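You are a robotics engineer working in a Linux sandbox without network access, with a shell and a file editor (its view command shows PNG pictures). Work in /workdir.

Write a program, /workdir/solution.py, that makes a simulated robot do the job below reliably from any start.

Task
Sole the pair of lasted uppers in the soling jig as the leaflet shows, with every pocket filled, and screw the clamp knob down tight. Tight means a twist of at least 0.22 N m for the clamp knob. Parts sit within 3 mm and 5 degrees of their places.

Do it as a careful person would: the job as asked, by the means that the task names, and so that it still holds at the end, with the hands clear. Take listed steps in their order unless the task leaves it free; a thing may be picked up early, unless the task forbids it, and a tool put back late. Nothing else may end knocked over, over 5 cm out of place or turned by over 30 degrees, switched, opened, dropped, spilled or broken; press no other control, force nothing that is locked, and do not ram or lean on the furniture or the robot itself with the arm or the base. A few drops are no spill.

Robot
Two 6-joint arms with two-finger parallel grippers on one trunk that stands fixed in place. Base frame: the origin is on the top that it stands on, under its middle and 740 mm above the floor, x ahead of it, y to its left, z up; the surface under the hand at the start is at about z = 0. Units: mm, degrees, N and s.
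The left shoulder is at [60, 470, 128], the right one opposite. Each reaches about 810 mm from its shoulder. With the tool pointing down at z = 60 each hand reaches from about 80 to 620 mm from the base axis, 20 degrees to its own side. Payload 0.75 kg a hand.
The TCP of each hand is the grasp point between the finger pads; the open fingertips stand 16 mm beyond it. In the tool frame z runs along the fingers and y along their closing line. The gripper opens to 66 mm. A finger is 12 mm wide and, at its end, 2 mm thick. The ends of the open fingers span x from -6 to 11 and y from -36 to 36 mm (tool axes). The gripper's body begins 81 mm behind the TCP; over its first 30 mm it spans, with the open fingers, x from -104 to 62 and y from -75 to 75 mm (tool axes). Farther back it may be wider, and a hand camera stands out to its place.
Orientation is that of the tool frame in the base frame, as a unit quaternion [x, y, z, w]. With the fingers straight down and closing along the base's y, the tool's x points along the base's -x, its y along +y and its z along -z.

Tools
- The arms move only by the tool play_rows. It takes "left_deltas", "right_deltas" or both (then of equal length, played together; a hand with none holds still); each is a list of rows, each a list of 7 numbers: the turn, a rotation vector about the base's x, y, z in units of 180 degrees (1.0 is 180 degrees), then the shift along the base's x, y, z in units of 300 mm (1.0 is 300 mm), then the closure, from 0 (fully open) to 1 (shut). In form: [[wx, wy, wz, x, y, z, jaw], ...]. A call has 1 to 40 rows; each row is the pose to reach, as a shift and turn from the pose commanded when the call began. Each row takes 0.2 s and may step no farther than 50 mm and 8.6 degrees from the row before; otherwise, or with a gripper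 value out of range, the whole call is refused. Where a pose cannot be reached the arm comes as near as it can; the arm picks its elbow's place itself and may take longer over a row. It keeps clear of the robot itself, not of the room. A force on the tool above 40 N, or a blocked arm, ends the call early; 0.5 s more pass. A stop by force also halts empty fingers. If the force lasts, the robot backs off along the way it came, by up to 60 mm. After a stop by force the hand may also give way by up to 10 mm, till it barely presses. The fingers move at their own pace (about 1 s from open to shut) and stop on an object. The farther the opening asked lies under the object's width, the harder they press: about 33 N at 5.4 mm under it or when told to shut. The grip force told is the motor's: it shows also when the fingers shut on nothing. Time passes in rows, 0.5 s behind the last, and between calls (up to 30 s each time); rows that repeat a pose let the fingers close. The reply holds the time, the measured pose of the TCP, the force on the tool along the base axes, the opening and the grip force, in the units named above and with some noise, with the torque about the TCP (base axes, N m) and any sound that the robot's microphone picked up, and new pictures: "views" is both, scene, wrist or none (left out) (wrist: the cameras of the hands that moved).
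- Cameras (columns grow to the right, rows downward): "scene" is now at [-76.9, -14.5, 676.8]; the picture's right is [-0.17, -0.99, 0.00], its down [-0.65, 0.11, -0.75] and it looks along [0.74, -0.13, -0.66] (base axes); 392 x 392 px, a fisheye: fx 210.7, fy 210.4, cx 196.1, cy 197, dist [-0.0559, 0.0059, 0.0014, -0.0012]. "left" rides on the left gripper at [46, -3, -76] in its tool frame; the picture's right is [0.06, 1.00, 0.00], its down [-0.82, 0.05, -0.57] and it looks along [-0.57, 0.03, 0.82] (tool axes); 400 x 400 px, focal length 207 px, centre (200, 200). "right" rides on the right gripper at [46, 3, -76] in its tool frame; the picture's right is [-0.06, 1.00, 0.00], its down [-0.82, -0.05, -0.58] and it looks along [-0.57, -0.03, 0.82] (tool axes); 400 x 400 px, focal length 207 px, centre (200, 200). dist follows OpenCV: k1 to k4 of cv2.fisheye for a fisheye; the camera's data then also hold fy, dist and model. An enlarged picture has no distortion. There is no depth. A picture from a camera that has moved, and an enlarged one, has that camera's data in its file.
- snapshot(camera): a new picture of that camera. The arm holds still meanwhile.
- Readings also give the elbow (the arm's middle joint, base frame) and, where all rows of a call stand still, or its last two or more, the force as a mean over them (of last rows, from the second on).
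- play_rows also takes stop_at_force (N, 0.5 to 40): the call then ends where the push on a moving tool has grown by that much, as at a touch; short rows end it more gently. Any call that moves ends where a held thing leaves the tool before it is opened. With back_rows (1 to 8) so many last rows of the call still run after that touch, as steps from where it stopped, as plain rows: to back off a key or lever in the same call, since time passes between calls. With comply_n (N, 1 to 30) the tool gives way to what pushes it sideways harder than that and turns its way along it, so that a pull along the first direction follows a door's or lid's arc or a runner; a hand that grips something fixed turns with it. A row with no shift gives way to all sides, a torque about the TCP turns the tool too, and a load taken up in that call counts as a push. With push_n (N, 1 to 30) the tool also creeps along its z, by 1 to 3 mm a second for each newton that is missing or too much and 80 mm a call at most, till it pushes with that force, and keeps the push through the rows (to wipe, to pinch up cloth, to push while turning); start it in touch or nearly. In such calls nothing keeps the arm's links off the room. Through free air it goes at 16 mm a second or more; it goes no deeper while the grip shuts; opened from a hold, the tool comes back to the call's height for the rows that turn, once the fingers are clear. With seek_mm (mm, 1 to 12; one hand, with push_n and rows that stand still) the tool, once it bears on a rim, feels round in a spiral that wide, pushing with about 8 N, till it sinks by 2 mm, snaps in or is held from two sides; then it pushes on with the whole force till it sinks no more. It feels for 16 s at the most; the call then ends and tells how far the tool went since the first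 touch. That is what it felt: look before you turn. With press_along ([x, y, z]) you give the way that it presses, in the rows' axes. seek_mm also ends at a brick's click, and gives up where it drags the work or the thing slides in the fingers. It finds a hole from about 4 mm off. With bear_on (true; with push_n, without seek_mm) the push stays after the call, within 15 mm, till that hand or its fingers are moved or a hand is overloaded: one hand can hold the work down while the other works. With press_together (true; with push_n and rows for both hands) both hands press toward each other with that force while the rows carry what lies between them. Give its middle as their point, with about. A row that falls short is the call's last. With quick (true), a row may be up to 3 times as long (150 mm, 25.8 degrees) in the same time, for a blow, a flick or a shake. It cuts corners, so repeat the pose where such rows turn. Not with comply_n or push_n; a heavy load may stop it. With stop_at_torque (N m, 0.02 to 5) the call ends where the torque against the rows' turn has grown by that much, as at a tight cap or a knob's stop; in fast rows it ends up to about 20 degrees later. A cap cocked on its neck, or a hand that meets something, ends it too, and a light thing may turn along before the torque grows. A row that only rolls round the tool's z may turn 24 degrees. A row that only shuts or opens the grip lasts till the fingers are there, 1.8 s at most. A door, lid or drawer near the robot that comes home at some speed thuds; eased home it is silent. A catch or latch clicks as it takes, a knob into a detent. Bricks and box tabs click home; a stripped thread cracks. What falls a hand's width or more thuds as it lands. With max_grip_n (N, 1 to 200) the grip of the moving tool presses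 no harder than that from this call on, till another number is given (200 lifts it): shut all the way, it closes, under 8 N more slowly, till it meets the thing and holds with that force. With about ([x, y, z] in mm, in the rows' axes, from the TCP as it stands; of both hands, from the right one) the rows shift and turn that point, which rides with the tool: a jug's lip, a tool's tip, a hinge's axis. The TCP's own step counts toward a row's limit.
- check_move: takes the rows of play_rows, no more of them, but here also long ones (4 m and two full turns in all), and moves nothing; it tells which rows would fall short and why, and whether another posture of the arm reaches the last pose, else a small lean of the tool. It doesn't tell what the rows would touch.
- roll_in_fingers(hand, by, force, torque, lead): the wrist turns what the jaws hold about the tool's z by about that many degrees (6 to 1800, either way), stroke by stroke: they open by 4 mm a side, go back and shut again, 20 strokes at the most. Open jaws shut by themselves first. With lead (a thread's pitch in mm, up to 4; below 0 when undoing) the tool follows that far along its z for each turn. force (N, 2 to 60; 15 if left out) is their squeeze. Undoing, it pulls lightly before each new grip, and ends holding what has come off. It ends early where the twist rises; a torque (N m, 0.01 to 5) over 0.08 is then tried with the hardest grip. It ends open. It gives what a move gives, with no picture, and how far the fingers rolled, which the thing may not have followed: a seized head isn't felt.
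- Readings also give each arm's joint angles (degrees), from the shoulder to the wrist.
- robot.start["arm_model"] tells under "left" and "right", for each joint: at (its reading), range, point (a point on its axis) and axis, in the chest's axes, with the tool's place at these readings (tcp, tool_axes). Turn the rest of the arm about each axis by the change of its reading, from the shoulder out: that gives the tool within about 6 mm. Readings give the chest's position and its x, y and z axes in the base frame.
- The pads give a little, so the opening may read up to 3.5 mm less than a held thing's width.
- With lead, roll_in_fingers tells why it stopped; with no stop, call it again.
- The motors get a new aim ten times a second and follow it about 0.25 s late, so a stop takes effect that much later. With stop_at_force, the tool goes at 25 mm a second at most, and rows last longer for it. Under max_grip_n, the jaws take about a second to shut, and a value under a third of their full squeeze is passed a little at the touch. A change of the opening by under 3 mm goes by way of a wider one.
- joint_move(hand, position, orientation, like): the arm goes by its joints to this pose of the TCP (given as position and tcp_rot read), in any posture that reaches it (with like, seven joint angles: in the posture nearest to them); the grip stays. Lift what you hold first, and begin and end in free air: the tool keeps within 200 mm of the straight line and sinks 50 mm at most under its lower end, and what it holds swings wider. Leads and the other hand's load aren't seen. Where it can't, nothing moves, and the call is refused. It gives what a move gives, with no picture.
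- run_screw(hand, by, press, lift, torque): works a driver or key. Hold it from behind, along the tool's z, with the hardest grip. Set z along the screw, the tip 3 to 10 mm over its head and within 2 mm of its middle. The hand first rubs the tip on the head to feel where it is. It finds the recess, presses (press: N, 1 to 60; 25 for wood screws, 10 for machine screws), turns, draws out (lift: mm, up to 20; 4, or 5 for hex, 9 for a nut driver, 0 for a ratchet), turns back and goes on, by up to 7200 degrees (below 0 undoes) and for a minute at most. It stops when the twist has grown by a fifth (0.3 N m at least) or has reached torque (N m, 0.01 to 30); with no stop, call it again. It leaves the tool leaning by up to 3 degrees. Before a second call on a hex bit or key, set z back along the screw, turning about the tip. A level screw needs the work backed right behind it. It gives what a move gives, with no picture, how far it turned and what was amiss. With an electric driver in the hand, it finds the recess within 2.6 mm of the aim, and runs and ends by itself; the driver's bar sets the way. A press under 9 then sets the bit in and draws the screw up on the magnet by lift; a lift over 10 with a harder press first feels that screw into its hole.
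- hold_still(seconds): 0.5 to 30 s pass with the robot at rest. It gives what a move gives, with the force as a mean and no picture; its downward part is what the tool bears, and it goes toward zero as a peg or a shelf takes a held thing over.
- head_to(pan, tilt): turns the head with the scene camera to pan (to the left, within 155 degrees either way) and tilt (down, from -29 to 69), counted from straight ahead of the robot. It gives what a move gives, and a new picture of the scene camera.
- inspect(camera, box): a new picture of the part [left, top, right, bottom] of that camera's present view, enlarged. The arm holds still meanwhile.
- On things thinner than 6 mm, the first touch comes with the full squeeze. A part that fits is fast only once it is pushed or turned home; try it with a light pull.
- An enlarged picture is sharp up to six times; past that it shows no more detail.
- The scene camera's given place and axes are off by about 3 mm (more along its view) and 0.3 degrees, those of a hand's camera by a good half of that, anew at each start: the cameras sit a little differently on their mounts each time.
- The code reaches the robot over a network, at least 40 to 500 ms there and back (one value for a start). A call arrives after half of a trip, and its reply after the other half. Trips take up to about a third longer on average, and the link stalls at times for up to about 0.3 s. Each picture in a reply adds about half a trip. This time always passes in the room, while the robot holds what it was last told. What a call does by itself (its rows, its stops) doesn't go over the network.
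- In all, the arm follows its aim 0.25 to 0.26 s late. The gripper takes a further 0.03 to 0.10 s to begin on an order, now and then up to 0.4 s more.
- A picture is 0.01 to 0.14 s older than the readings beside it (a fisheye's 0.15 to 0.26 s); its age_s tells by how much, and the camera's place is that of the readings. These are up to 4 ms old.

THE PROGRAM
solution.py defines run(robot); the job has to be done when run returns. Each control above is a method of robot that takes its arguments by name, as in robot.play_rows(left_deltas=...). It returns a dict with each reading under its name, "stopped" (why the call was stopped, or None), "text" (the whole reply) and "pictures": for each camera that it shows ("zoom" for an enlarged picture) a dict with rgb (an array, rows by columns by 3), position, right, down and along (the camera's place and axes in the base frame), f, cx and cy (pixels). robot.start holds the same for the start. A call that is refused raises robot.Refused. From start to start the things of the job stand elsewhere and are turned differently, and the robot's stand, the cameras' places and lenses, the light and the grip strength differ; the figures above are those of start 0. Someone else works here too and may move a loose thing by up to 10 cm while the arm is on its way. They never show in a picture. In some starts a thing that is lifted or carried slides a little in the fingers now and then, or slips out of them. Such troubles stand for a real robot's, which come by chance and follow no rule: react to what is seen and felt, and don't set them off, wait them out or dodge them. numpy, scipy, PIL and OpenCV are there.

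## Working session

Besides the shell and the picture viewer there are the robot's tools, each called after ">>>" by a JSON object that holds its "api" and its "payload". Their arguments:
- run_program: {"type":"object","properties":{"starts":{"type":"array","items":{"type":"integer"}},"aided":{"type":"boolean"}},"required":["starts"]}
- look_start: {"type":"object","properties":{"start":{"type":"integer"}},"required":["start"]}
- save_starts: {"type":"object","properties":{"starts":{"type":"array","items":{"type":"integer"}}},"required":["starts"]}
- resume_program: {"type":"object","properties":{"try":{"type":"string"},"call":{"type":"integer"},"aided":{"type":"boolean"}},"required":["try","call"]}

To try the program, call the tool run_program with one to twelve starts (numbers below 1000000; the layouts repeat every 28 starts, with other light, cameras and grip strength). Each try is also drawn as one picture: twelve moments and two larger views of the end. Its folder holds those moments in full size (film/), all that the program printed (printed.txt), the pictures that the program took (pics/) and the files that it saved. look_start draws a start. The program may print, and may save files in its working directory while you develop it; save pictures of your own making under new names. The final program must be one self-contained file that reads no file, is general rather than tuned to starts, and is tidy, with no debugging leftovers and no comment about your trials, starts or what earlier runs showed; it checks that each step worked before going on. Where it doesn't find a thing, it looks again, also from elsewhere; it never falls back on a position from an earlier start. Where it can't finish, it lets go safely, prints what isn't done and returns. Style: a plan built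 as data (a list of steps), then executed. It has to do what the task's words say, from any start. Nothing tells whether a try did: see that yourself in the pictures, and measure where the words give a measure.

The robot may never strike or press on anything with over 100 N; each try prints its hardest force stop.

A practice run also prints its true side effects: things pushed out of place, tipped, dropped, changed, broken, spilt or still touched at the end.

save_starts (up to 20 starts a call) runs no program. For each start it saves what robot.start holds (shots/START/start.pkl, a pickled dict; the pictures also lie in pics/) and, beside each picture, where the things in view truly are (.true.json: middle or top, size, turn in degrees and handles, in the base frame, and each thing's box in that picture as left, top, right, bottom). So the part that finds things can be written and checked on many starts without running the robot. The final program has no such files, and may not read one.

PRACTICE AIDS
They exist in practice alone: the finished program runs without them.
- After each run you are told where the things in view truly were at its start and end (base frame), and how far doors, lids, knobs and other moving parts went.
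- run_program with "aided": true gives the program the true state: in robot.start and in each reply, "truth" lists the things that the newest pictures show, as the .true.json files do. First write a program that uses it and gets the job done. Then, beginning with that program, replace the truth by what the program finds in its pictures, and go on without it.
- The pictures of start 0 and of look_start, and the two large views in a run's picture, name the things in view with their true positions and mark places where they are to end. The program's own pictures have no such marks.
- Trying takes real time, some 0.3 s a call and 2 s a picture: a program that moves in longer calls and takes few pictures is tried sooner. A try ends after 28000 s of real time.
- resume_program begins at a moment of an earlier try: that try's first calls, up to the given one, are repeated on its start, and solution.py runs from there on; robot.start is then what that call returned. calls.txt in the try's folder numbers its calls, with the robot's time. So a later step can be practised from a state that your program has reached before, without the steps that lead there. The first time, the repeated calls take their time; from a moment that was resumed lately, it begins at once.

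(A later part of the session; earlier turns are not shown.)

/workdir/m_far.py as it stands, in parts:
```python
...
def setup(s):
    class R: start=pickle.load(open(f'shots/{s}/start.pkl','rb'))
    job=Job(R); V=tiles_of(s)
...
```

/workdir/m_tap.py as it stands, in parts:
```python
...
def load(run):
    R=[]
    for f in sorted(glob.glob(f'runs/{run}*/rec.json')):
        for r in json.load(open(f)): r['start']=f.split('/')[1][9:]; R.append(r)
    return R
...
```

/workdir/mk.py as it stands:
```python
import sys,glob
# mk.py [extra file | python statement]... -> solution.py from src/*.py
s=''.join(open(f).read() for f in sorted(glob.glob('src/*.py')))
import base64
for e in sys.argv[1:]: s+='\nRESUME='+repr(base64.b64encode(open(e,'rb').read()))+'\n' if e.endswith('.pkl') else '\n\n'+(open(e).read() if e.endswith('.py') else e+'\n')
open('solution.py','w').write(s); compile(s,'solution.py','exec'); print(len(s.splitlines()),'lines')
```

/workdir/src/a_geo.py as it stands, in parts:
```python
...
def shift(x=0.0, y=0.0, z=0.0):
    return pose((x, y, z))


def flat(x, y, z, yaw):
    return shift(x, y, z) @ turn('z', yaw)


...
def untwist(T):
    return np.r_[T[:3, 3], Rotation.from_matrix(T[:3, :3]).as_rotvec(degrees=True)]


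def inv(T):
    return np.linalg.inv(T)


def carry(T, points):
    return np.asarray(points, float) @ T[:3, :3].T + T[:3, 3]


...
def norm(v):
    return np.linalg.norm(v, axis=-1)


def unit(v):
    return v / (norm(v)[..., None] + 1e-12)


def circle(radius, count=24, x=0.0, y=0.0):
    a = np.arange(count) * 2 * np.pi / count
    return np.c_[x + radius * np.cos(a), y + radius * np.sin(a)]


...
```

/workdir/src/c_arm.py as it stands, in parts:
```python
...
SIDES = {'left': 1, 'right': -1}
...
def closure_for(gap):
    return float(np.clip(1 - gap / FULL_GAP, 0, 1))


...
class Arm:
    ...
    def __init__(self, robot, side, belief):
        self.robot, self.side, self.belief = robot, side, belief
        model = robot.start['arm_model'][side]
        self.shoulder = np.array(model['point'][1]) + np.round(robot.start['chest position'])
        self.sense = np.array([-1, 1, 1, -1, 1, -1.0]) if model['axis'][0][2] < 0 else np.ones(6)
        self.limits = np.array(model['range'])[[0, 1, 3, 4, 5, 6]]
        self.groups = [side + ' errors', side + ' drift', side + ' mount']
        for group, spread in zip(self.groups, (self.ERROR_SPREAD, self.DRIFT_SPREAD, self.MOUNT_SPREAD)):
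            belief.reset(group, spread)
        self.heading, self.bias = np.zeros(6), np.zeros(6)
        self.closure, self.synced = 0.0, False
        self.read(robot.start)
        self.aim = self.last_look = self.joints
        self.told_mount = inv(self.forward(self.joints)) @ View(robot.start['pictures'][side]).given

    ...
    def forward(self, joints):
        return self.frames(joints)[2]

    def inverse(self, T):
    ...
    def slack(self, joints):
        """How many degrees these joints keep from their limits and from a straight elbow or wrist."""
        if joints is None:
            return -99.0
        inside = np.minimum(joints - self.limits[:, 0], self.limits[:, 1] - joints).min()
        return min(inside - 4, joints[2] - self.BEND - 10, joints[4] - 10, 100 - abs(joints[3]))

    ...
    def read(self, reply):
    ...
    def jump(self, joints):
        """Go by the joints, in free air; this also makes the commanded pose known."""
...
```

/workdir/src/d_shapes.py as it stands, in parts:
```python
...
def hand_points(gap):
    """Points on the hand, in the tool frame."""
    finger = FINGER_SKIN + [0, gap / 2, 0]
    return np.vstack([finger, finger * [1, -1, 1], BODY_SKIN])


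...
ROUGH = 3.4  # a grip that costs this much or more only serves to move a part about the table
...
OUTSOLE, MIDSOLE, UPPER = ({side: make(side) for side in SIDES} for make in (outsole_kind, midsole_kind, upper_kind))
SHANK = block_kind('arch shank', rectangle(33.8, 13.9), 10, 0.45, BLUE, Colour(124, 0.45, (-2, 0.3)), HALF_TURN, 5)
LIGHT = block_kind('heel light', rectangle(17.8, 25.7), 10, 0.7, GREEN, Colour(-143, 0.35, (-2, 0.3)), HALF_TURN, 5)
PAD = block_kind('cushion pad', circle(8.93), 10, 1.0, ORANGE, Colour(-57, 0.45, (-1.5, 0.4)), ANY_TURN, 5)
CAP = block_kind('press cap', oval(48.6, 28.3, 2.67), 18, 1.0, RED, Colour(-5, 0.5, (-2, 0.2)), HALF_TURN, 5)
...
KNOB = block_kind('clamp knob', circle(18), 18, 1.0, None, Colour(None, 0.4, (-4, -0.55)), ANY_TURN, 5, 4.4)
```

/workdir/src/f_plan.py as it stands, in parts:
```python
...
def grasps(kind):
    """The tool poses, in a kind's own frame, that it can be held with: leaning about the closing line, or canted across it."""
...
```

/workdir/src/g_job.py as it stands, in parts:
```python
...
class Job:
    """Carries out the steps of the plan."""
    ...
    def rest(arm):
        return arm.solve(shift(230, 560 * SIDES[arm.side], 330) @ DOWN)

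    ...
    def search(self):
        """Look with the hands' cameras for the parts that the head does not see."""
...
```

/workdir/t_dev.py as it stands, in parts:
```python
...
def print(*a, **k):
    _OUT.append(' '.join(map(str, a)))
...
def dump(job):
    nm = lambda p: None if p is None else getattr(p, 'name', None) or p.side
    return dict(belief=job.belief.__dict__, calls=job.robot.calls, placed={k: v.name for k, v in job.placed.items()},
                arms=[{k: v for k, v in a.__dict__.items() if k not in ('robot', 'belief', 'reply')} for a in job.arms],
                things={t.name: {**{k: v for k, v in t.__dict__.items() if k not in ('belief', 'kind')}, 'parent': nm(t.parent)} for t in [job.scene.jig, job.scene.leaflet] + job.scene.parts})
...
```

>>> {"api": "run_program", "payload": {"starts": [13,10,2]}}

```text
start 13: the program ran to its end; ended at 182 s after 452 calls; force stops 0; side effects: none; picture: runs/026_start13/film.png
truly, at the start (base frame, mm): left outsole middle [441.0, 166.0, 5.0], turned -6.0 degrees; left midsole middle [145.0, 333.0, 11.0], turned -150.0 degrees; lasted left upper middle [610.0, 380.0, 41.0], turned 90.0 degrees; cushion pad middle [237.0, 96.0, 5.0], turned 78.0 degrees; cushion pad middle [323.0, 190.0, 5.0], turned -132.0 degrees; heel light middle [550.0, 381.0, 5.0], turned 66.0 degrees; arch shank middle [374.0, 332.0, 5.0], turned 152.0 degrees; press cap middle [220.0, -59.0, 9.0], turned 5.0 degrees; right outsole middle [629.0, -354.0, 5.0], turned 112.0 degrees; right midsole middle [431.0, -285.0, 11.0], turned 2.0 degrees; lasted right upper middle [490.0, -456.0, 41.0], turned 69.0 degrees; cushion pad middle [219.0, -256.0, 5.0], turned -173.0 degrees; cushion pad middle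 [378.0, -405.0, 5.0], turned -149.0 degrees; cushion pad middle [405.0, -448.0, 5.0], turned 98.0 degrees; arch shank middle [118.0, -181.0, 5.0], turned -113.0 degrees; press cap middle [272.0, -199.0, 9.0], turned -54.0 degrees
truly, at the end (base frame, mm): left outsole middle [441.0, 166.0, 5.0], turned -6.0 degrees; left midsole middle [145.0, 333.0, 11.0], turned -150.0 degrees; lasted left upper middle [610.0, 380.0, 41.0], turned 90.0 degrees; cushion pad middle [237.0, 96.0, 5.0], turned 78.0 degrees; cushion pad middle [323.0, 190.0, 5.0], turned -132.0 degrees; heel light middle [550.0, 381.0, 5.0], turned 66.0 degrees; arch shank middle [374.0, 332.0, 5.0], turned 152.0 degrees; press cap middle [220.0, -59.0, 9.0], turned 5.0 degrees; right outsole middle [629.0, -354.0, 5.0], turned 112.0 degrees; right midsole middle [431.0, -285.0, 11.0], turned 2.0 degrees; lasted right upper middle [490.0, -456.0, 41.0], turned 69.0 degrees; cushion pad middle [219.0, -256.0, 5.0], turned -173.0 degrees; cushion pad middle [405.0, -448.0, 5.0], turned 98.0 degrees; arch shank middle [118.0, -181.0, 5.0], turned -113.0 degrees; press cap middle [272.0, -199.0, 9.0], turned -54.0 degrees; press bar middle [316.0, -343.0, 6.0], turned -92.0 degrees
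END calls 452 t 5.2 real 189

start 10: the program ran to its end; ended at 46 s after 452 calls; force stops 0; side effects: none; picture: runs/026_start10/film.png
truly, at the start (base frame, mm): left outsole middle [343.0, 159.0, 5.0], turned 1.0 degrees; left midsole middle [266.0, 308.0, 11.0], turned 180.0 degrees; lasted left upper middle [411.0, 448.0, 41.0], turned 68.0 degrees; cushion pad middle [226.0, 436.0, 5.0], turned -9.0 degrees; heel light middle [193.0, 42.0, 5.0], turned -170.0 degrees; press cap middle [157.0, 188.0, 9.0], turned -144.0 degrees; right outsole middle [292.0, -214.0, 5.0], turned 171.0 degrees; right midsole middle [556.0, -372.0, 11.0], turned 71.0 degrees; lasted right upper middle [277.0, -498.0, 41.0], turned -86.0 degrees; cushion pad middle [247.0, -381.0, 5.0], turned 90.0 degrees; cushion pad middle [150.0, -372.0, 5.0], turned -63.0 degrees; arch shank middle [109.0, -357.0, 5.0], turned 92.0 degrees; press cap middle [53.0, -327.0, 9.0], turned -147.0 degrees; press bar middle [398.0, -447.0, 6.0], turned 109.0 degrees; clamp knob middle [138.0, 116.0, 9.0], turned -62.0 degrees; soling leaflet middle [547.0, -18.0, 133.0], turned -91.0 degrees
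truly, at the end (base frame, mm): left outsole middle [343.0, 159.0, 5.0], turned 1.0 degrees; left midsole middle [266.0, 308.0, 11.0], turned 180.0 degrees; lasted left upper middle [411.0, 448.0, 41.0], turned 68.0 degrees; cushion pad middle [226.0, 436.0, 5.0], turned -9.0 degrees; press cap middle [157.0, 188.0, 9.0], turned -144.0 degrees; right outsole middle [292.0, -214.0, 5.0], turned 171.0 degrees; right midsole middle [556.0, -372.0, 11.0], turned 71.0 degrees; lasted right upper middle [277.0, -498.0, 41.0], turned -86.0 degrees; cushion pad middle [247.0, -381.0, 5.0], turned 90.0 degrees; cushion pad middle [150.0, -372.0, 5.0], turned -63.0 degrees; arch shank middle [109.0, -357.0, 5.0], turned 92.0 degrees; press cap middle [53.0, -327.0, 9.0], turned -147.0 degrees; press bar middle [398.0, -447.0, 6.0], turned 109.0 degrees; clamp knob middle [138.0, 116.0, 9.0], turned -62.0 degrees; left cavity frame middle [338.0, -839.0, 14.0], turned -90.0 degrees
END calls 452 t 4.8 real 121

start 2: the program ran to its end; ended at 86 s after 452 calls; force stops 0; side effects: none; picture: runs/026_start2/film.png
truly, at the start (base frame, mm): left outsole middle [357.0, 174.0, 5.0], turned -10.0 degrees; left midsole middle [524.0, 284.0, 11.0], turned -8.0 degrees; lasted left upper middle [535.0, 419.0, 41.0], turned 123.0 degrees; cushion pad middle [183.0, 222.0, 5.0], turned -51.0 degrees; cushion pad middle [391.0, 409.0, 5.0], turned 59.0 degrees; heel light middle [196.0, 339.0, 5.0], turned -18.0 degrees; arch shank middle [316.0, 310.0, 5.0], turned 154.0 degrees; press cap middle [133.0, 100.0, 9.0], turned 84.0 degrees; right outsole middle [437.0, -202.0, 5.0], turned 7.0 degrees; right midsole middle [620.0, -347.0, 11.0],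 turned -136.0 degrees; lasted right upper middle [448.0, -307.0, 41.0], turned -173.0 degrees; cushion pad middle [280.0, 24.0, 5.0], turned 161.0 degrees; cushion pad middle [246.0, -314.0, 5.0], turned -111.0 degrees; arch shank middle [311.0, -249.0, 5.0], turned -56.0 degrees; press cap middle [213.0, 115.0, 9.0], turned 135.0 degrees; press bar middle [436.0, -510.0, 6.0], turned -11.0 degrees
truly, at the end (base frame, mm): left outsole middle [357.0, 174.0, 5.0], turned -10.0 degrees; left midsole middle [524.0, 284.0, 11.0], turned -8.0 degrees; lasted left upper middle [535.0, 419.0, 41.0], turned 123.0 degrees; cushion pad middle [183.0, 222.0, 5.0], turned -51.0 degrees; cushion pad middle [391.0, 409.0, 5.0], turned 59.0 degrees; heel light middle [196.0, 339.0, 5.0], turned -18.0 degrees; arch shank middle [316.0, 310.0, 5.0], turned 154.0 degrees; press cap middle [133.0, 100.0, 9.0], turned 84.0 degrees; right outsole middle [437.0, -202.0, 5.0], turned 7.0 degrees; right midsole middle [620.0, -347.0, 11.0], turned -136.0 degrees; lasted right upper middle [448.0, -307.0, 41.0], turned -173.0 degrees; cushion pad middle [178.0, -422.0, 5.0], turned -54.0 degrees; cushion pad middle [280.0, 24.0, 5.0], turned 161.0 degrees; cushion pad middle [246.0, -314.0, 5.0], turned -111.0 degrees; heel light middle [487.0, -373.0, 5.0], turned -74.0 degrees; arch shank middle [311.0, -249.0, 5.0], turned -56.0 degrees
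END calls 452 t 5.0 real 141
```

```bash
cd /workdir; cat > m_chk.py <<'EOF'
import pickle,glob,re,collections,numpy as np
D=[d for f in glob.glob('runs/026*/chk.pkl') for d in pickle.load(open(f,'rb'))]
c=collections.Counter(re.sub(r'[-\d.]+','#',d[3])[:140] for d in D)
for k,v in c.most_common(25): print(v,k)
EOF
python m_chk.py
```

```text
592 every row is in reach
280 left hand would fall short: row # (row #: the arm would meet the robot's body; short by # mm and # degrees; no clear posture reaches the las
277 right hand would fall short: row # (row #: the arm would meet the robot's body; short by # mm and # degrees; no clear posture reaches the la
25 right hand would fall short: row #, # (row #: joint # at its end (# is at the shoulder); short by # mm and # degrees; no clear posture reach
21 left hand would fall short: row #, # (row #: joint # at its end (# is at the shoulder); short by # mm and # degrees; no clear posture reache
21 right hand would fall short: row #, # (row #: joint # at its end (# is at the shoulder); short by # mm and # degrees; another posture of the
19 left hand would fall short: row #, # (row #: joint # at its end (# is at the shoulder); short by # mm and # degrees; another posture of the 
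16 right hand would fall short: row #, #, # (row #: joint # at its end (# is at the shoulder); short by # mm and # degrees; another posture of 
16 left hand would fall short: row #, #, # (row #: joint # at its end (# is at the shoulder); short by # mm and # degrees; another posture of t
15 right hand would fall short: row #, #, #, # (row #: joint # at its end (# is at the shoulder); short by # mm and # degrees; another posture 
15 right hand would fall short: row #, #, # (row #: joint # at its end (# is at the shoulder); short by # mm and # degrees; no clear posture re
14 left hand would fall short: row #, #, # (row #: joint # at its end (# is at the shoulder); short by # mm and # degrees; no clear posture rea
10 right hand would fall short: row #, #, #, # (row #: joint # at its end (# is at the shoulder); short by # mm and # degrees; no clear posture
7 left hand would fall short: row #, # (row #: the arm would meet the robot's body; short by # mm and # degrees; no clear posture reaches the 
7 left hand would fall short: row #, #, #, # (row #: joint # at its end (# is at the shoulder); short by # mm and # degrees; no clear posture 
6 right hand would fall short: row #, # (row #: the arm would meet the robot's body; short by # mm and # degrees; no clear posture reaches the
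5 left hand would fall short: row #, #, #, # (row #: joint # at its end (# is at the shoulder); short by # mm and # degrees; another posture o
1 left hand would fall short: row # (row #: the arm would meet the robot's body; short by # mm and # degrees; another posture of the arm reach
1 right hand would fall short: row #, #, #, #, # (row #: joint # at its end (# is at the shoulder); short by # mm and # degrees; another postu
1 right hand would fall short: row # (row #: the arm would meet the robot's body; short by # mm and # degrees; another posture of the arm reac
1 right hand would fall short: row # (row #: joint # at its end (# is at the shoulder); short by # mm and # degrees; no clear posture reaches 
```

```bash
cd /workdir; cat > m_chk.py <<'EOF'
import pickle,glob,re,collections,numpy as np, cv2
D=[d for f in glob.glob('runs/026*/chk.pkl') for d in pickle.load(open(f,'rb'))]
n=0
for d in D:
    if 'joint' in d[3] and n<6: n+=1; print(d[0],d[1][:3,3].round(),d[2].round(),d[3][:200])
im=np.full((900,700,3),255,np.uint8)
for side,T,q,t in D:
    p=T[:3,3]*[1,1 if side=='left' else -1,1]
    col=(0,160,0) if t.startswith('every') else (0,0,255) if 'body' in t else (255,0,0)
    cv2.circle(im,(int(200+p[0]*1.3),int(800-p[1]*1.3)),3,col,-1)
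cv2.circle(im,(int(200+60*1.3),int(800-470*1.3)),int(70*1.3),(0,0,0)); cv2.circle(im,(200,800),int(36*1.3),(0,0,0))
cv2.imwrite('/tmp/m.png',im)
EOF
python m_chk.py
```

```text
left [154. 485.  15.] [-29. -31. 164.  11.  55. 153.] left hand would fall short: row 8, 9 (row 8: joint 6 at its end (1 is at the shoulder); short by 2.0 mm and 25.0 degrees; no clear posture reaches the last pose from here)
left [167. 341.  15.] [  46.  -22.  158.    5.   40. -159.] left hand would fall short: row 8, 9 (row 8: joint 6 at its end (1 is at the shoulder); short by 5.0 mm and 26.0 degrees; no clear posture reaches the last pose from here; it does with the tool turned
left [128. 255.  15.] [ 97.  -4. 147. -38.  49. -80.] left hand would fall short: row 8, 9 (row 8: joint 6 at its end (1 is at the shoulder); short by 12.0 mm and 67.0 degrees; another posture of the arm reaches the last pose)
left [196. 431.  15.] [  39.   -6.  149.  -18.   61. -153.] left hand would fall short: row 8, 9 (row 8: joint 6 at its end (1 is at the shoulder); short by 3.0 mm and 20.0 degrees; another posture of the arm reaches the last pose)
right [120. -98.  15.] [  83.   23.  102.   -3.   67. -116.] right hand would fall short: row 8, 9 (row 8: joint 6 at its end (1 is at the shoulder); short by 19.0 mm and 66.0 degrees; another posture of the arm reaches the last pose)
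right [  93. -337.   15.] [106. -28. 165. -28.  47. -58.] right hand would fall short: row 8, 9 (row 8: joint 6 at its end (1 is at the shoulder); short by 10.0 mm and 81.0 degrees; no clear posture reaches the last pose from here)
```

View /tmp/m.png

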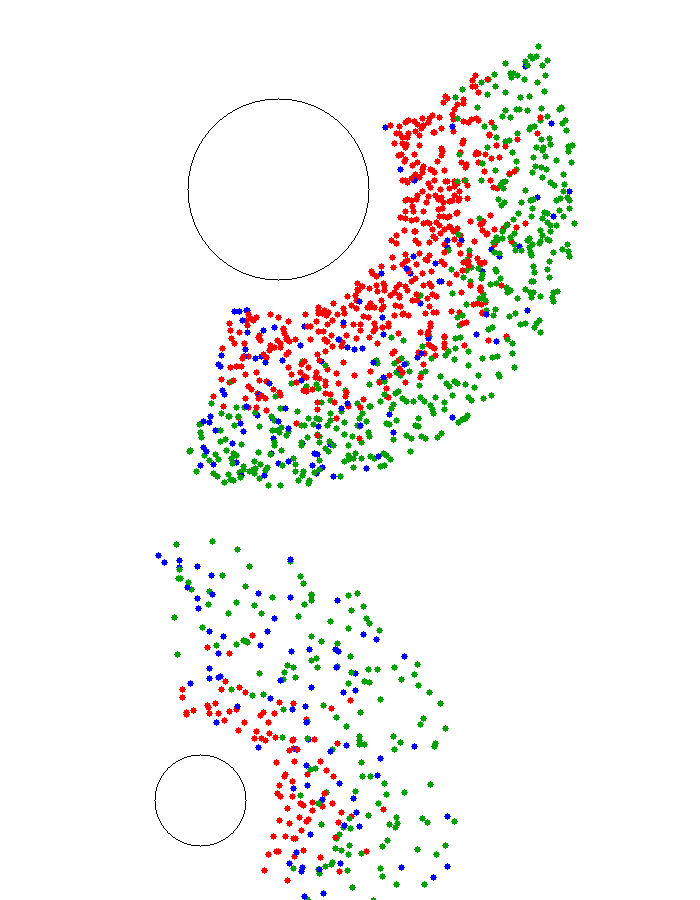

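```bash
cd /workdir; cat > m_chk2.py <<'EOF'
import pickle,glob,re,numpy as np
exec(''.join(open(f).read() for f in sorted(glob.glob('src/*.py'))))
D=[d for f in glob.glob('runs/026*/chk.pkl') for d in pickle.load(open(f,'rb'))]
S=[]
for side,T,q,t in D:
    if t.startswith('every'): S.append((side,T,0.0))
    else:
        m=re.search(r"row 9 \(row 9: the arm would meet the robot's body; short by ([\d.]+) mm",t)
        if m: S.append((side,T,float(m.group(1))))
print(len(S))
near=[s for s in S if abs(s[1][1,3])>225]; mast=[s for s in S if abs(s[1][1,3])<=225]
print(np.unique([round(s[2]) for s in near])[:60])
H=hand_points(66); print(len(H))
for name,grp,c in (('col',near,60),('mast',mast,0)):
  for top in (60,100,128,150,170,200,400):
    d=[];y=[]
    for side,T,short in grp:
        ax=np.array([60,470*SIDES[side]]) if c else np.zeros(2)
        P=carry(T,H); r=norm(P[:,:2]-ax); dz=np.maximum(P[:,2]-top,0)
        d.append(np.hypot(r,dz).min()); y.append(short>0)
    d=np.array(d);y=np.array(y)
    th=np.arange(40,160); acc=[((d<t)==y).mean() for t in th]
    print(name,top,'thr',th[np.argmax(acc)],round(max(acc),3),'max d of blocked',d[y].max().round(),'min d of free',d[~y].min().round())
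EOF
python m_chk2.py
```

```text
1151
[ 0  4  5  6  7  8 11 12 13 14 15 16 18 20 21 23 24 25 26 27 28 29 30 32
 33 34 35 36 37 38 39 40 41 42 43 44 45 46 47 48 49 50 51 52 53 54 55 56
 57 58 60 61 62 65 67 68 69 70 71 72]
4328
col 60 thr 106 0.924 max d of blocked 115.0 min d of free 70.0
col 100 thr 103 0.913 max d of blocked 113.0 min d of free 53.0
col 128 thr 103 0.911 max d of blocked 113.0 min d of free 51.0
col 150 thr 103 0.909 max d of blocked 113.0 min d of free 51.0
col 170 thr 103 0.905 max d of blocked 113.0 min d of free 51.0
col 200 thr 103 0.904 max d of blocked 113.0 min d of free 51.0
col 400 thr 103 0.904 max d of blocked 113.0 min d of free 51.0
mast 60 thr 40 0.923 max d of blocked 47.0 min d of free 30.0
mast 100 thr 40 0.919 max d of blocked 41.0 min d of free 25.0
mast 128 thr 41 0.915 max d of blocked 41.0 min d of free 21.0
mast 150 thr 41 0.91 max d of blocked 41.0 min d of free 21.0
mast 170 thr 41 0.906 max d of blocked 41.0 min d of free 21.0
mast 200 thr 41 0.906 max d of blocked 41.0 min d of free 18.0
mast 400 thr 41 0.906 max d of blocked 41.0 min d of free 18.0
```

```bash
cd /workdir; cat >> m_chk2.py <<'EOF'
from scipy.optimize import least_squares
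Tc=np.array([shift(z=s[2])@s[1] for s in S]); T0=np.array([s[1] for s in S]); blocked=np.array([s[2]>0 for s in S]); sg=np.array([SIDES[s[0]] for s in S]); isn=np.abs(T0[:,1,3])>225
def dist(x,Ts):
    top,mr,cx=x[:3]; sp=x[3:].reshape(-1,4)
    P=np.einsum('nij,kj->nki',Ts[:,:3,:3],sp[:,:3])+Ts[:,None,:3,3]
    a=np.hypot(np.hypot(P[...,0]-60-cx,P[...,1]-470*sg[:,None]),np.maximum(P[...,2]-top,0))-sp[:,3]
    b=np.hypot(P[...,0],P[...,1])-sp[:,3]+mr
    return np.where(isn,a.min(1),b.min(1))
def res(x):
    return np.r_[np.where(blocked,dist(x,Tc)*0.5,np.minimum(dist(x,T0),0)),np.where(blocked,np.maximum(dist(x,T0),0),0)]
rng=np.random.default_rng(0)
for K in (2,3,4,5,6):
    best=None
    for k in range(12):
        x=np.r_[60,60,0,np.c_[rng.uniform(-70,40,K),rng.uniform(-50,50,K),rng.uniform(-130,0,K),rng.uniform(100,130,K)].ravel()]
        r=least_squares(res,x,loss='soft_l1',f_scale=2,max_nfev=60)
        if best is None or r.cost<best.cost: best=r
    x=best.x; d=dist(x,T0)
    print(K,round(best.cost),x[:3].round(),x[3:].reshape(-1,4).round().tolist(),'acc',((d<0)==blocked).mean().round(3),'blocked max',np.sort(d[blocked])[-4:].round(),'free min',np.sort(d[~blocked])[:4].round())
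EOF
time python m_chk2.py | tail -5
```

```text
2 4031 [34. 82.  2.] [[-4.0, 21.0, -58.0, 165.0], [-1.0, -30.0, -46.0, 153.0]] acc 0.927 blocked max [20. 35. 40. 40.] free min [-21. -18. -13. -12.]
3 3394 [31. 84.  2.] [[-103.0, 8.0, -103.0, 109.0], [-1.0, -29.0, -45.0, 154.0], [0.0, 29.0, -49.0, 157.0]] acc 0.932 blocked max [14. 17. 17. 19.] free min [-15. -13. -12. -12.]
4 3091 [28. 86.  1.] [[-1.0, -30.0, -42.0, 155.0], [74.0, 6.0, -80.0, 101.0], [-102.0, 9.0, -100.0, 111.0], [0.0, 36.0, -41.0, 151.0]] acc 0.937 blocked max [10. 11. 12. 21.] free min [-15. -13. -11. -10.]
5 2997 [23. 90.  2.] [[-102.0, 9.0, -99.0, 115.0], [-1.0, -30.0, -38.0, 155.0], [1.0, 32.0, -32.0, 151.0], [-12.0, 89.0, -81.0, 118.0], [10.0, 11.0, -77.0, 159.0]] acc 0.925 blocked max [10. 11. 12. 16.] free min [-15. -15. -10. -10.]
6 2962 [29. 87.  1.] [[75.0, 6.0, -83.0, 102.0], [-81.0, -153.0, -60.0, 34.0], [1.0, 1.0, -5.0, 134.0], [-2.0, -31.0, -44.0, 154.0], [-102.0, 9.0, -101.0, 112.0], [-0.0, 39.0, -44.0, 151.0]] acc 0.936 blocked max [10. 11. 12. 19.] free min [-15. -14. -11. -11.]
real	1m36.763s
user	3m8.522s
sys	0m0.192s
```

```bash
cd /workdir; cat > m_chk3.py <<'EOF'
import pickle,glob,re,numpy as np
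exec(''.join(open(f).read() for f in sorted(glob.glob('src/*.py'))))
np.set_printoptions(suppress=True,linewidth=200)
D=[d for f in glob.glob('runs/026*/chk.pkl') for d in pickle.load(open(f,'rb'))]
R=[]
for side,T,q,t in D:
    s=SIDES[side]; v=T[:2,3]-[60,470*s]; r=norm(v)
    if abs(T[1,3])<225 or 'joint' in t: continue
    u=v/r; out=-np.degrees(np.arcsin(T[:2,2]@u)); az=np.degrees(np.arctan2(v[1]*s,v[0]))
    xr=np.degrees(np.arccos(unit(T[:2,0])@u))
    R.append((r,az,out,xr,t.startswith('every')))
R=np.array(R); F=R[R[:,4]>0]; print(F[np.argsort(F[:,0])][:25].round())
for lo in range(100,230,10):
    m=(R[:,0]>=lo)&(R[:,0]<lo+10); print(lo,[f"{int(R[m&(R[:,2]>=a)&(R[:,2]<b),4].sum())}/{(m&(R[:,2]>=a)&(R[:,2]<b)).sum()}" for a,b in ((-40,-8),(-8,-2),(-2,2),(2,8),(8,15),(15,40))])
import json
for s in range(20):
    st=pickle.load(open(f'shots/{s}/start.pkl','rb'))
    seen=set()
    for f in glob.glob(f'shots/{s}/**/*.true.json',recursive=True):
        for th in (lambda j: j if isinstance(j,list) else j.get('things',[]))(json.load(open(f))):
            p=th.get('middle') or th.get('top')
            if p and min(norm(np.subtract(p[:2],[60,470])),norm(np.subtract(p[:2],[60,-470])))<185 or p and norm(np.array(p[:2]))<135: seen.add((th['name'],*np.round(p[:2]).tolist()))
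    print(s,[(n,x,y,round(min(np.hypot(x-60,abs(y)-470),np.hypot(x,y)))) for n,x,y in seen])
print(st['arm_model']['left']['range'])
EOF
python m_chk3.py
```

```text
[[ 134.  -82.   12.  177.    1.]
 [ 137.  -37.   -0.  179.    1.]
 [ 138.    2.   18.  157.    1.]
 [ 140.  -20.   12.  169.    1.]
 [ 140.  -75.   20.  150.    1.]
 [ 142.   11.   28.   13.    1.]
 [ 143.  -14.   -0.  180.    1.]
 [ 144.  -53.    6.   21.    1.]
 [ 144.    3.    3.  173.    1.]
 [ 147.  -25.    5.  168.    1.]
 [ 148.   22.    7.  154.    1.]
 [ 150.  -86.   20.   95.    1.]
 [ 152.  -50.   -0.  170.    1.]
 [ 152.  -60.   -0.  162.    1.]
 [ 152. -104.   19.  172.    1.]
 [ 153.  -79.   11.  148.    1.]
 [ 154.  -82.    3.   22.    1.]
 [ 154.   27.    2.  157.    1.]
 [ 154.  -60.   -0.  161.    1.]
 [ 154.  -18.   -0.  162.    1.]
 [ 155.  -20.    6.  170.    1.]
 [ 156.  -79.    8.  154.    1.]
 [ 156.  -31.   26.   55.    1.]
 [ 157.   -8.   12.  161.    1.]
 [ 157.    2.   19.  138.    1.]]
100 ['0/8', '0/10', '0/33', '0/4', '0/4', '0/3']
110 ['0/8', '0/7', '0/31', '0/9', '0/4', '0/6']
120 ['0/7', '0/10', '0/25', '0/13', '0/4', '0/6']
130 ['0/10', '0/6', '1/28', '0/7', '2/6', '1/4']
140 ['0/5', '0/13', '1/21', '4/8', '0/4', '2/4']
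150 ['0/11', '0/6', '6/33', '3/4', '4/7', '5/5']
160 ['0/9', '2/11', '5/29', '5/8', '3/4', '9/9']
170 ['0/12', '2/9', '26/42', '9/10', '6/6', '10/10']
180 ['3/13', '7/11', '23/25', '9/9', '6/6', '8/8']
190 ['3/5', '7/8', '32/32', '6/6', '7/7', '5/5']
200 ['5/9', '13/13', '30/30', '8/8', '2/2', '8/8']
210 ['13/13', '8/8', '35/35', '8/8', '5/5', '8/8']
220 ['14/14', '13/13', '24/24', '10/10', '4/4', '7/7']
0 []
1 []
2 []
3 []
4 []
5 []
6 []
7 []
8 []
9 []
10 []
11 []
12 []
13 []
14 []
15 []
16 []
17 []
18 []
19 []
[[-175.0, 175.0], [-104.0, 70.0], [0.0, 0.0], [2.0, 178.0], [-175.0, 175.0], [-105.0, 126.0], [-175.0, 175.0]]
```

```bash
cd /workdir; ls shots/10 shots/10/pics; head -c 600 shots/10/pics/*scene*.true.json; cat m_plan.py; cat m_far.py | head -40
```

```text
shots/10:
pics
start.pkl

shots/10/pics:
000_left.json
000_left.png
000_left.true.json
000_right.json
000_right.png
000_right.true.json
000_scene.json
000_scene.png
000_scene.true.json
{"time_s": 0.0, "things": [{"name": "left outsole", "centre": [343.0, 159.0, 5.0], "size": [159.0, 61.0, 9.0], "yaw": 1.0, "tilt": 0, "foot_top_z": [0.0, 9.0], "box": [161, 157, 179, 193]}, {"name": "left midsole", "centre": [266.0, 308.0, 11.0], "size": [159.0, 60.0, 23.0], "yaw": 180.0, "tilt": 0, "foot_top_z": [0.0, 23.0], "box": [115, 168, 137, 206]}, {"name": "lasted left upper", "centre": [411.0, 448.0, 41.0], "size": [151.0, 51.0, 82.0], "yaw": 68.0, "tilt": 0, "foot_top_z": [0.0, 82.0], "box": [97, 145, 122, 165]}, {"name": "cushion pad", "centre": [226.0, 436.0, 5.0], "size": [18.0, 1exec(open('m_far.py').read().split("if __name__")[0])
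for s in map(int,sys.argv[1:]):
    job,V=setup(s)
    if not job: continue
    print('start',s,[p.name for p in job.scene.parts if not p.known],flush=True)
    for step in PLAN[1:-2]:
        t0=time.time()
        try:
          for leg in range(3):
            part,c,spot=job.choose(step); T=part.pose()@turn('z',c.pick_turn)@c.grasp.tool; g=job.scene.ground(part); P=hand_points(c.grasp.width+5)
            W=(spot if spot is not None else shift(z=5.6*sinks(step))@job.placed[step.base].pose()@step.seat)@turn('z',c.place_turn)@c.grasp.tool
            if spot is not None or c.cost>9: print(f'  {step.name:17s} {c.arm.side:5s} cost {c.cost:4.1f} lean {np.degrees(np.arccos(-T[2,2])):2.0f} cant {np.degrees(np.arcsin(T[2,1])):3.0f} x {c.grasp.tool[0,3]:.0f} w {c.grasp.width:.0f} room {g.room(carry(T,P))},{g.room(carry(W,P))} slack {c.arm.slack(c.arm.solve(T)):.0f},{c.arm.slack(c.arm.solve(W)):.0f}',T[:2,3].round(),'' if spot is None else f'RELAY {spot[:2,3]}',f'{time.time()-t0:.1f}s',flush=True)
            if spot is None: break
            part.put(spot,lying(1,1))
        except Trouble as e: print('  ',step.name,'TROUBLE',e,flush=True); part=[p for p in job.scene.loose(step.kind)][0]
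        part.put(step.seat,lying(1,1),job.placed[step.base]); part.done=True; job.placed[step.name]=part
exec(open('dev.py').read())
def mkview(d):
    v=View.__new__(View); v.__dict__.update(d); v.rgb=v.rgb.astype(np.float32); return v
def tiles_of(s):
    for f in sorted(glob.glob(f'runs/*_start{s}/log.pkl'))[::-1]:
        if int(f[5:8])<12: continue
        d=pickle.load(open(f,'rb'))
        if isinstance(d,dict):
            if f[5:8]=='012': return [View(p) for p in d['pics']]
        else:
            t=[l for l in d if l['n']==-1]
            if t: return [mkview(t) for t in t[0]['tiles']]
def setup(s):
    class R: start=pickle.load(open(f'shots/{s}/start.pkl','rb'))
    job=Job(R); V=tiles_of(s)
    if V is None: return None,None
    sc=job.scene; sc.find_fixtures(V); sc.find_parts(V,sc.head_camera,['head']); return job,V
if __name__=='__main__':
  for s in map(int,sys.argv[1:]):
    job,V=setup(s)
    if not job: continue
    sc=job.scene
    st={t.name:t.pose() for t in sc.things()}; pickle.dump(st,open(f'/workdir/lay/{s}.pkl','wb'))
    print(s,'missing',[p.name for p in sc.parts if not p.known],'jig',sc.jig.pose()[:2,3].round(),round(yaw_of(sc.jig.pose())),'leaf',sc.leaflet.pose()[:2,3].round(),[(p.name[-12:],*p.pose()[:3,3].astype(int).tolist(),round(yaw_of(p.pose()))) for p in sc.parts if p.known and (p.pose()[2,3]>0.5 or min(norm(p.pose()[:2,3]-a.shoulder[:2]) for a in job.arms)>540)],flush=True)
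```

```bash
cd /workdir; ls lay; python - <<'EOF'
import pickle,glob,json,numpy as np
for s in range(20):
    seen={}
    for f in glob.glob(f'shots/{s}/pics/*.true.json'):
        for th in json.load(open(f))['things']:
            p=th.get('centre')
            if p: seen[(th['name'],*p[:2])]=th.get('yaw')
    try:
        for n,T in pickle.load(open(f'lay/{s}.pkl','rb')).items():
            if all(np.hypot(T[0,3]-k[1],T[1,3]-k[2])>15 for k in seen): seen[(n,round(T[0,3]),round(T[1,3]))]=None
    except Exception as e: pass
    print(s,[(n,x,y,yaw,round(min(np.hypot(x-60,abs(y)-470),np.hypot(x,y)))) for (n,x,y),yaw in seen.items() if np.hypot(x-60,abs(y)-470)<185 or np.hypot(x,y)<135])
EOF
```

```text
0.pkl
1.pkl
10.pkl
11.pkl
12.pkl
13.pkl
14.pkl
15.pkl
16.pkl
17.pkl
18.pkl
2.pkl
3.pkl
4.pkl
5.pkl
6.pkl
7.pkl
8.pkl
9.pkl
0 []
1 [('heel light', 150.0, -381.0, 67.0, 127)]
2 [('cushion pad 13', 179, -420, None, 129)]
3 [('lasted right upper', 89.0, -291.0, 177.0, 181)]
4 [('heel light', 206.0, 419.0, -94.0, 155), ('clamp knob', 130.0, 339.0, -82.0, 149), ('heel light 7', 108, -5, None, 108)]
5 [('heel light', 179.0, -344.0, 28.0, 173)]
6 [('heel light', 230.0, -456.0, -170.0, 171), ('arch shank', 169.0, -336.0, -163.0, 173)]
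7 [('lasted right upper', 204.0, -416.0, 159.0, 154)]
8 [('cushion pad 9', 185, 416, None, 136), ('clamp knob 19', 147, -309, None, 183)]
9 [('heel light', 181.0, 334.0, -146.0, 182)]
10 [('cushion pad', 226.0, 436.0, -9.0, 169), ('cushion pad', 150.0, -372.0, -63.0, 133), ('arch shank', 109.0, -357.0, 92.0, 123), ('press cap', 53.0, -327.0, -147.0, 143), ('arch shank 4', 130, 299, None, 185), ('cushion pad 10', 70, -95, None, 118), ('cushion pad 13', 91, 46, None, 102)]
11 [('press cap', 52.0, 107.0, 26.0, 119), ('heel light', 25.0, -305.0, -88.0, 169)]
12 [('cushion pad 13', 177, -403, None, 135)]
13 [('left midsole', 145.0, 333.0, -150.0, 161)]
14 [('arch shank 5', 206, -421, None, 154)]
15 [('heel light 6', -68, 106, None, 126), ('cushion pad 12', 219, -484, None, 160)]
16 [('arch shank', 191.0, -351.0, 47.0, 177)]
17 [('press cap', 95.0, 299.0, -17.0, 175), ('arch shank', 98.0, -319.0, -113.0, 156)]
18 [('heel light', 219.0, 456.0, -35.0, 160)]
19 []
```

```bash
cd /workdir; cat > x_chk.py <<'EOF'
def _run(robot):
    job = Job(robot)
    for a in job.arms: a.jump(job.rest(a))
    seed = round(robot.start['left_position'][0], 1); print(seed)
    cases = [('right', SHANK, 109, -357, 92), ('right', LIGHT, 150, -381, 67), ('right', PAD, 179, -420, 0), ('right', CAP, 53, -327, -147), ('left', MIDSOLE['left'], 147, 327, -150), ('right', UPPER['right'], 204, -416, 159), ('left', KNOB, 130, 339, 0), ('left', PAD, 91, 46, 0)]
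    data = []
    for side, kind, x, y, yaw in cases:
        arm = job.arms[side == 'right']; start = arm.forward(arm.aim); out = []
        for g in grasps(kind):
            if g.cost >= ROUGH + 0.3 and abs(g.tool[2, 1]) > 0.01 and kind is not SHANK: continue
            for t in kind.turns[::2 if len(kind.turns) > 2 else 1]:
                T = flat(x, y, 0, yaw + t) @ g.tool
                sl = arm.slack(arm.inverse(T))
                if sl < -4: continue
                res = []
                for closure in (closure_for(g.width + 5), 0):
                    row = [float(v) for v in (*(untwist(T @ inv(start))[3:] / 180), *((T[:3, 3] - start[:3, 3]) / 300), closure)]
                    text = robot.check_move(**{side + '_deltas': [row]})['text']
                    res.append('R' if text.startswith('every') else 'A' if 'another' in text else '-')
                    if res[0] == '-' or len(out) > 30: break
                u = unit(T[:2, 3] - arm.shoulder[:2]); data.append((side, kind.name, T, g.width, text))
                if res[0] != '-': out.append(f"{''.join(res)} w{g.width:.0f} out{-np.degrees(np.arcsin(T[:2,2]@u)):.0f} xr{np.degrees(np.arccos(unit(T[:2,0])@u)):.0f} s{sl:.0f} c{g.cost:.0f}")
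        print(kind.name, x, y, len(out), ' | '.join(out[:14]))
    pickle.dump(data, open('chk.pkl', 'wb'))
EOF
python mk.py t_dev.py x_chk.py
```

```text
1917 lines
```

>>> {"api": "run_program", "payload": {"starts": [10]}}

```text
start 10: the program ran to its end; ended at 89 s after 937 calls; force stops 0; side effects: none; picture: runs/027_start10/film.png
truly, at the start (base frame, mm): left outsole middle [343.0, 159.0, 5.0], turned 1.0 degrees; left midsole middle [266.0, 308.0, 11.0], turned 180.0 degrees; lasted left upper middle [411.0, 448.0, 41.0], turned 68.0 degrees; cushion pad middle [226.0, 436.0, 5.0], turned -9.0 degrees; heel light middle [193.0, 42.0, 5.0], turned -170.0 degrees; press cap middle [157.0, 188.0, 9.0], turned -144.0 degrees; right outsole middle [292.0, -214.0, 5.0], turned 171.0 degrees; right midsole middle [556.0, -372.0, 11.0], turned 71.0 degrees; lasted right upper middle [277.0, -498.0, 41.0], turned -86.0 degrees; cushion pad middle [247.0, -381.0, 5.0], turned 90.0 degrees; cushion pad middle [150.0, -372.0, 5.0], turned -63.0 degrees; arch shank middle [109.0, -357.0, 5.0], turned 92.0 degrees; press cap middle [53.0, -327.0, 9.0], turned -147.0 degrees; press bar middle [398.0, -447.0, 6.0], turned 109.0 degrees; clamp knob middle [138.0, 116.0, 9.0], turned -62.0 degrees; soling leaflet middle [547.0, -18.0, 133.0], turned -91.0 degrees
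truly, at the end (base frame, mm): left outsole middle [343.0, 159.0, 5.0], turned 1.0 degrees; left midsole middle [266.0, 308.0, 11.0], turned 180.0 degrees; lasted left upper middle [411.0, 448.0, 41.0], turned 68.0 degrees; cushion pad middle [226.0, 436.0, 5.0], turned -9.0 degrees; press cap middle [157.0, 188.0, 9.0], turned -144.0 degrees; right outsole middle [292.0, -214.0, 5.0], turned 171.0 degrees; right midsole middle [556.0, -372.0, 11.0], turned 71.0 degrees; lasted right upper middle [277.0, -498.0, 41.0], turned -86.0 degrees; cushion pad middle [247.0, -381.0, 5.0], turned 90.0 degrees; cushion pad middle [150.0, -372.0, 5.0], turned -63.0 degrees; arch shank middle [109.0, -357.0, 5.0], turned 92.0 degrees; press cap middle [53.0, -327.0, 9.0], turned -147.0 degrees; press bar middle [398.0, -447.0, 6.0], turned 109.0 degrees; clamp knob middle [138.0, 116.0, 9.0], turned -62.0 degrees; left cavity frame middle [338.0, -839.0, 14.0], turned -90.0 degrees
0 xr148 s31 c0 | RR w18 out-5 xr148 s28 c0 | RR w18 out5 xr148 s34 c0
| RR w36 out-6 xr178 s13 c0 | AA w36 out5 xr153 s20 c0 | RR w36 out6 xr178 s21 c0 | AA w36 out11 xr28 s10 c1 | AA w36 out11 xr153 s24 c1 | RR w36 out12 xr178 s25 c1 | AA w36 out10 xr149 s24 c1 | AA w36 out18 xr28 s6 c2 | AA w36 out17 xr31 s8 c2 | AA w36 out11 xr125 s25 c2 | AA w36 out18 xr153 s28 c2
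25 c0 | RR w18 out0 xr86 s43 c0 | RR w18 out-0 xr146 s43 c0 | RR w18 out-0 xr125 s43 c0 | RR w18 out-0 xr94 s43 c0 | RR w18 out3 xr64 s42 c0 | RR w18 out5 xr34 s22 c0 | RR w18 out0 xr86 s43 c0 | RR w18 out-5 xr146 s41 c0 | RR w18 out1 xr95 s43 c0 | RR w18 out-3 xr65 s44 c0 | RR w18 out-5 xr35 s30 c0
END calls 937 t 4.8 real 262
```

```bash
cd /workdir; cat runs/027_start10/out.txt | cut -c1-600
```

```text
313.4
arch shank 109 -357 21 AA w14 out25 xr32 s25 c7 | AA w14 out21 xr153 s25 c6 | AA w14 out24 xr149 s27 c7 | AA w14 out25 xr25 s1 c3 | AA w14 out28 xr30 s12 c8 | AA w14 out20 xr15 s3 c9 | AA w14 out31 xr34 s21 c9 | AA w14 out26 xr157 s28 c3 | AA w14 out29 xr152 s29 c8 | AA w14 out23 xr162 s27 c8 | AA w14 out31 xr147 s31 c9 | AA w14 out20 xr166 s26 c9 | AA w14 out32 xr24 s-1 c6 | AA w14 out35 xr31 s9 c10
heel light 150 -381 6 AA w26 out19 xr22 s2 c2 | AA w26 out19 xr159 s25 c2 | AA w26 out26 xr22 s-0 c3 | AA w26 out26 xr159 s29 c3 | AA w26 out33 xr21 s-2 c6 | AA w26 out33 xr160 s33 c6
cushion pad 179 -420 10 RR w18 out12 xr173 s21 c1 | AA w18 out18 xr22 s2 c2 | RR w18 out19 xr159 s25 c2 | RR w18 out20 xr173 s26 c2 | AA w18 out26 xr22 s-0 c3 | RR w18 out26 xr159 s29 c3 | RR w18 out28 xr173 s30 c3 | AA w18 out33 xr22 s-2 c6 | RR w18 out33 xr159 s34 c6 | RR w18 out36 xr173 s34 c6
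press cap 53 -327 9 AA w28 out15 xr124 s27 c3 | AA w28 out18 xr57 s11 c6 | AA w28 out19 xr124 s30 c6 | AA w49 out17 xr30 s6 c5 | AA w49 out18 xr152 s27 c5 | AA w49 out24 xr29 s3 c7 | AA w49 out24 xr152 s31 c7 | AA w49 out31 xr29 s1 c9 | AA w49 out31 xr152 s36 c9
left midsole 147 327 28 AA w51 out8 xr104 s29 c7 | AA w58 out2 xr96 s23 c2 | AA w58 out3 xr97 s25 c4 | AA w58 out4 xr97 s26 c6 | AA w58 out2 xr86 s24 c4 | AA w58 out3 xr85 s23 c6 | RR w4 out-0 xr95 s26 c9 | RR w4 out-1 xr95 s25 c9 | RR w4 out1 xr96 s26 c9 | RR w4 out-1 xr94 s26 c10 | RR w4 out1 xr96 s27 c10 | RR w4 out-1 xr94 s26 c11 | RR w4 out2 xr97 s28 c11 | RR w4 out-1 xr93 s27 c12
lasted right upper 204 -416 22 RR w18 out0 xr33 s24 c0 | RR w18 out5 xr33 s19 c0 | RR w18 out-5 xr33 s27 c0 | RR w18 out10 xr32 s15 c1 | RR w18 out-10 xr34 s24 c1 | RR w18 out17 xr32 s12 c2 | RR w18 out-16 xr34 s20 c2 | RR w18 out24 xr32 s9 c3 | RR w18 out-23 xr34 s16 c3 | RR w18 out30 xr31 s7 c6 | RR w18 out-29 xr35 s12 c6 | RR w18 out-0 xr148 s31 c0 | RR w18 out-5 xr148 s28 c0 | RR w18 out5 xr148 s34 c0
clamp knob 130 339 30 AA w36 out-0 xr153 s17 c0 | RR w36 out-0 xr178 s17 c0 | AA w36 out5 xr28 s14 c0 | RR w36 out-6 xr178 s13 c0 | AA w36 out5 xr153 s20 c0 | RR w36 out6 xr178 s21 c0 | AA w36 out11 xr28 s10 c1 | AA w36 out11 xr153 s24 c1 | RR w36 out12 xr178 s25 c1 | AA w36 out10 xr149 s24 c1 | AA w36 out18 xr28 s6 c2 | AA w36 out17 xr31 s8 c2 | AA w36 out11 xr125 s25 c2 | AA w36 out18 xr153 s28 c2
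cushion pad 91 46 63 RR w18 out-0 xr95 s43 c0 | RR w18 out0 xr65 s44 c0 | RR w18 out0 xr34 s25 c0 | RR w18 out0 xr86 s43 c0 | RR w18 out-0 xr146 s43 c0 | RR w18 out-0 xr125 s43 c0 | RR w18 out-0 xr94 s43 c0 | RR w18 out3 xr64 s42 c0 | RR w18 out5 xr34 s22 c0 | RR w18 out0 xr86 s43 c0 | RR w18 out-5 xr146 s41 c0 | RR w18 out1 xr95 s43 c0 | RR w18 out-3 xr65 s44 c0 | RR w18 out-5 xr35 s30 c0
END calls 937 t 4.8 real 262
```

```bash
cd /workdir; for s in 3 6 11 14 15 16; do grep -B7 -m1 "midsole is not where" runs/024_start$s/out.txt | cut -c1-150 | tail -6; echo; done; cat L.py
```

```text
  gap 22.9 -> 22.4 1.3N z 48.2 F [-0.3  -0.28  7.69]
  gap 1.0 -> 0.0 23.5N z 63.8 F [-0.11 -0.93 -4.99]
  L101 t midsole 2:0.37/246 sur 3.0 arm [-0.1 -0.  -0. ] own [ 0.1 -0.1 -0.   0.  -0.  -0. ]
  L102 t midsole 2:0.37/246 sur 3.0 arm [-0.1 -0.  -0. ] own [ 0.1 -0.1 -0.   0.  -0.  -0. ]
  L103 t midsole 2:0.37/246 sur 3.0 arm [-0.1 -0.  -0. ] own [ 0.1 -0.1 -0.   0.  -0.  -0. ]
left heel pad: the left midsole is not where it should be

  choice left midsole 2 [564. 318.] left cost 3.3 w 56 lean 0 
  L23 t midsole 2:0.94/345 sur 1.7 arm [-0.6  0.4 -0.2] own [-2.9  2.6 -0.  -0.   0.   0.2]
  L24 t midsole 2:0.01/442 sur 2.4 arm [ 0.1  0.  -0. ] own [ 0.2 -2.2  0.   0.   0.   1.2]
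  L25 t midsole 2:0.00/445 sur 0.5 arm [ 0.  -0.1 -0. ] own [-0.1  0.2 -0.  -0.  -0.  -0.2]
  L26 t midsole 2:0.00/445 sur 0.5 arm [ 0.  -0.1 -0. ] own [-0.2  0.2 -0.  -0.  -0.  -0.2]
left midsole: the left midsole is not where it should be

  gap 22.9 -> 23.3 0.0N z 49.3 F [ 1.9  -1.95  8.01]
  gap 1.0 -> 0.1 23.8N z 61.7 F [ 0.15 -0.11 -5.63]
  L118 t midsole 2:0.12/158 sur 0.8 arm [0. 0. 0.] own [ 0. -0.  0.  0.  0. -0.]
  L119 t midsole 2:0.12/158 sur 0.8 arm [0. 0. 0.] own [ 0. -0.  0.  0.  0. -0.]
  L120 t midsole 2:0.12/158 sur 0.8 arm [0. 0. 0.] own [ 0. -0.  0.  0.  0. -0.]
left heel pad: the left midsole is not where it should be

  gap 22.9 -> 22.7 0.0N z 50.1 F [ 1.38 -1.    6.66]
  gap 1.0 -> 0.0 24.3N z 64.9 F [-15.5   15.52  -2.74]
  L149 t midsole 2:0.25/132 sur 1.7 arm [-0.2 -0.1 -0.1] own [-0.  0.  0. -0. -0.  0.]
  L150 t midsole 2:0.26/132 sur 1.7 arm [-0.2 -0.1 -0.1] own [-0.  0.  0. -0. -0.  0.]
  L151 t midsole 2:0.26/132 sur 1.7 arm [-0.2 -0.1 -0.1] own [-0.  0.  0. -0. -0.  0.]
left outer pad: the left midsole is not where it should be

  gap 22.9 -> 22.5 0.1N z 48.8 F [-2.35  3.87  3.32]
  gap 1.0 -> 0.0 20.9N z 65.0 F [-0.42  0.68 -6.49]
  L84 t midsole 2:0.15/186 sur 0.5 arm [ 0. -0.  0.] own [-0. -0. -0.  0.  0. -0.]
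  L85 t midsole 2:0.15/186 sur 0.5 arm [ 0. -0.  0.] own [-0. -0. -0.  0.  0. -0.]
  L86 t midsole 2:0.15/186 sur 0.5 arm [ 0. -0.  0.] own [-0. -0. -0.  0.  0. -0.]
left heel pad: the left midsole is not where it should be

  L89 t midsole 2:0.55/188 sur 1.7 arm [-0.   0.   0.1] own [-0. -0. -0. -0. -0.  0.]
   touch -2.4 [-2.1  2.9  6.2]
  L90 t midsole 2:0.34/178 sur 4.1 arm [ 0.3 -0.1  0.1] own [-0. -0. -0. -0. -0. -0.]
  L91 t midsole 2:0.34/178 sur 4.1 arm [ 0.3 -0.1  0.1] own [-0. -0. -0. -0. -0. -0.]
  L92 t midsole 2:0.34/178 sur 4.1 arm [ 0.3 -0.1  0.1] own [-0. -0. -0. -0. -0. -0.]
left heel pad: the left midsole is not where it should be

import sys,glob,subprocess
# L.py run n n n ... [cols]: sheet of look pictures
import cv2,numpy as np
d=glob.glob(f'/workdir/runs/{sys.argv[1]}*')[0]; ns=[]
for a in sys.argv[2:]:
    ns+=list(range(int(a.split('-')[0]),int(a.split('-')[-1])+1))
ims=[cv2.imread(f'{d}/L{n:03d}.jpg') for n in ns]; ims=[i for i in ims if i is not None]; cols=3 if len(ims)<=6 else 4
S=600 if cols==3 else 450; ims=[cv2.resize(i,(S,S),interpolation=cv2.INTER_AREA) for i in ims]
cols=min(cols,len(ims))
while len(ims)%cols: ims.append(np.zeros_like(ims[0]))
cv2.imwrite('/tmp/m.png',np.vstack([np.hstack(ims[i:i+cols]) for i in range(0,len(ims),cols)]))
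```

```bash
cd /workdir; python - <<'EOF'
import cv2,numpy as np
ims=[cv2.resize(cv2.imread(f'runs/024_start{s}/L{n:03d}.jpg'),(500,500)) for s,n in ((3,101),(11,118),(14,149),(15,84),(16,89),(16,90))]
cv2.imwrite('/tmp/m.png',np.vstack([np.hstack(ims[:3]),np.hstack(ims[3:])]))
EOF
```

```text
(no output)
```

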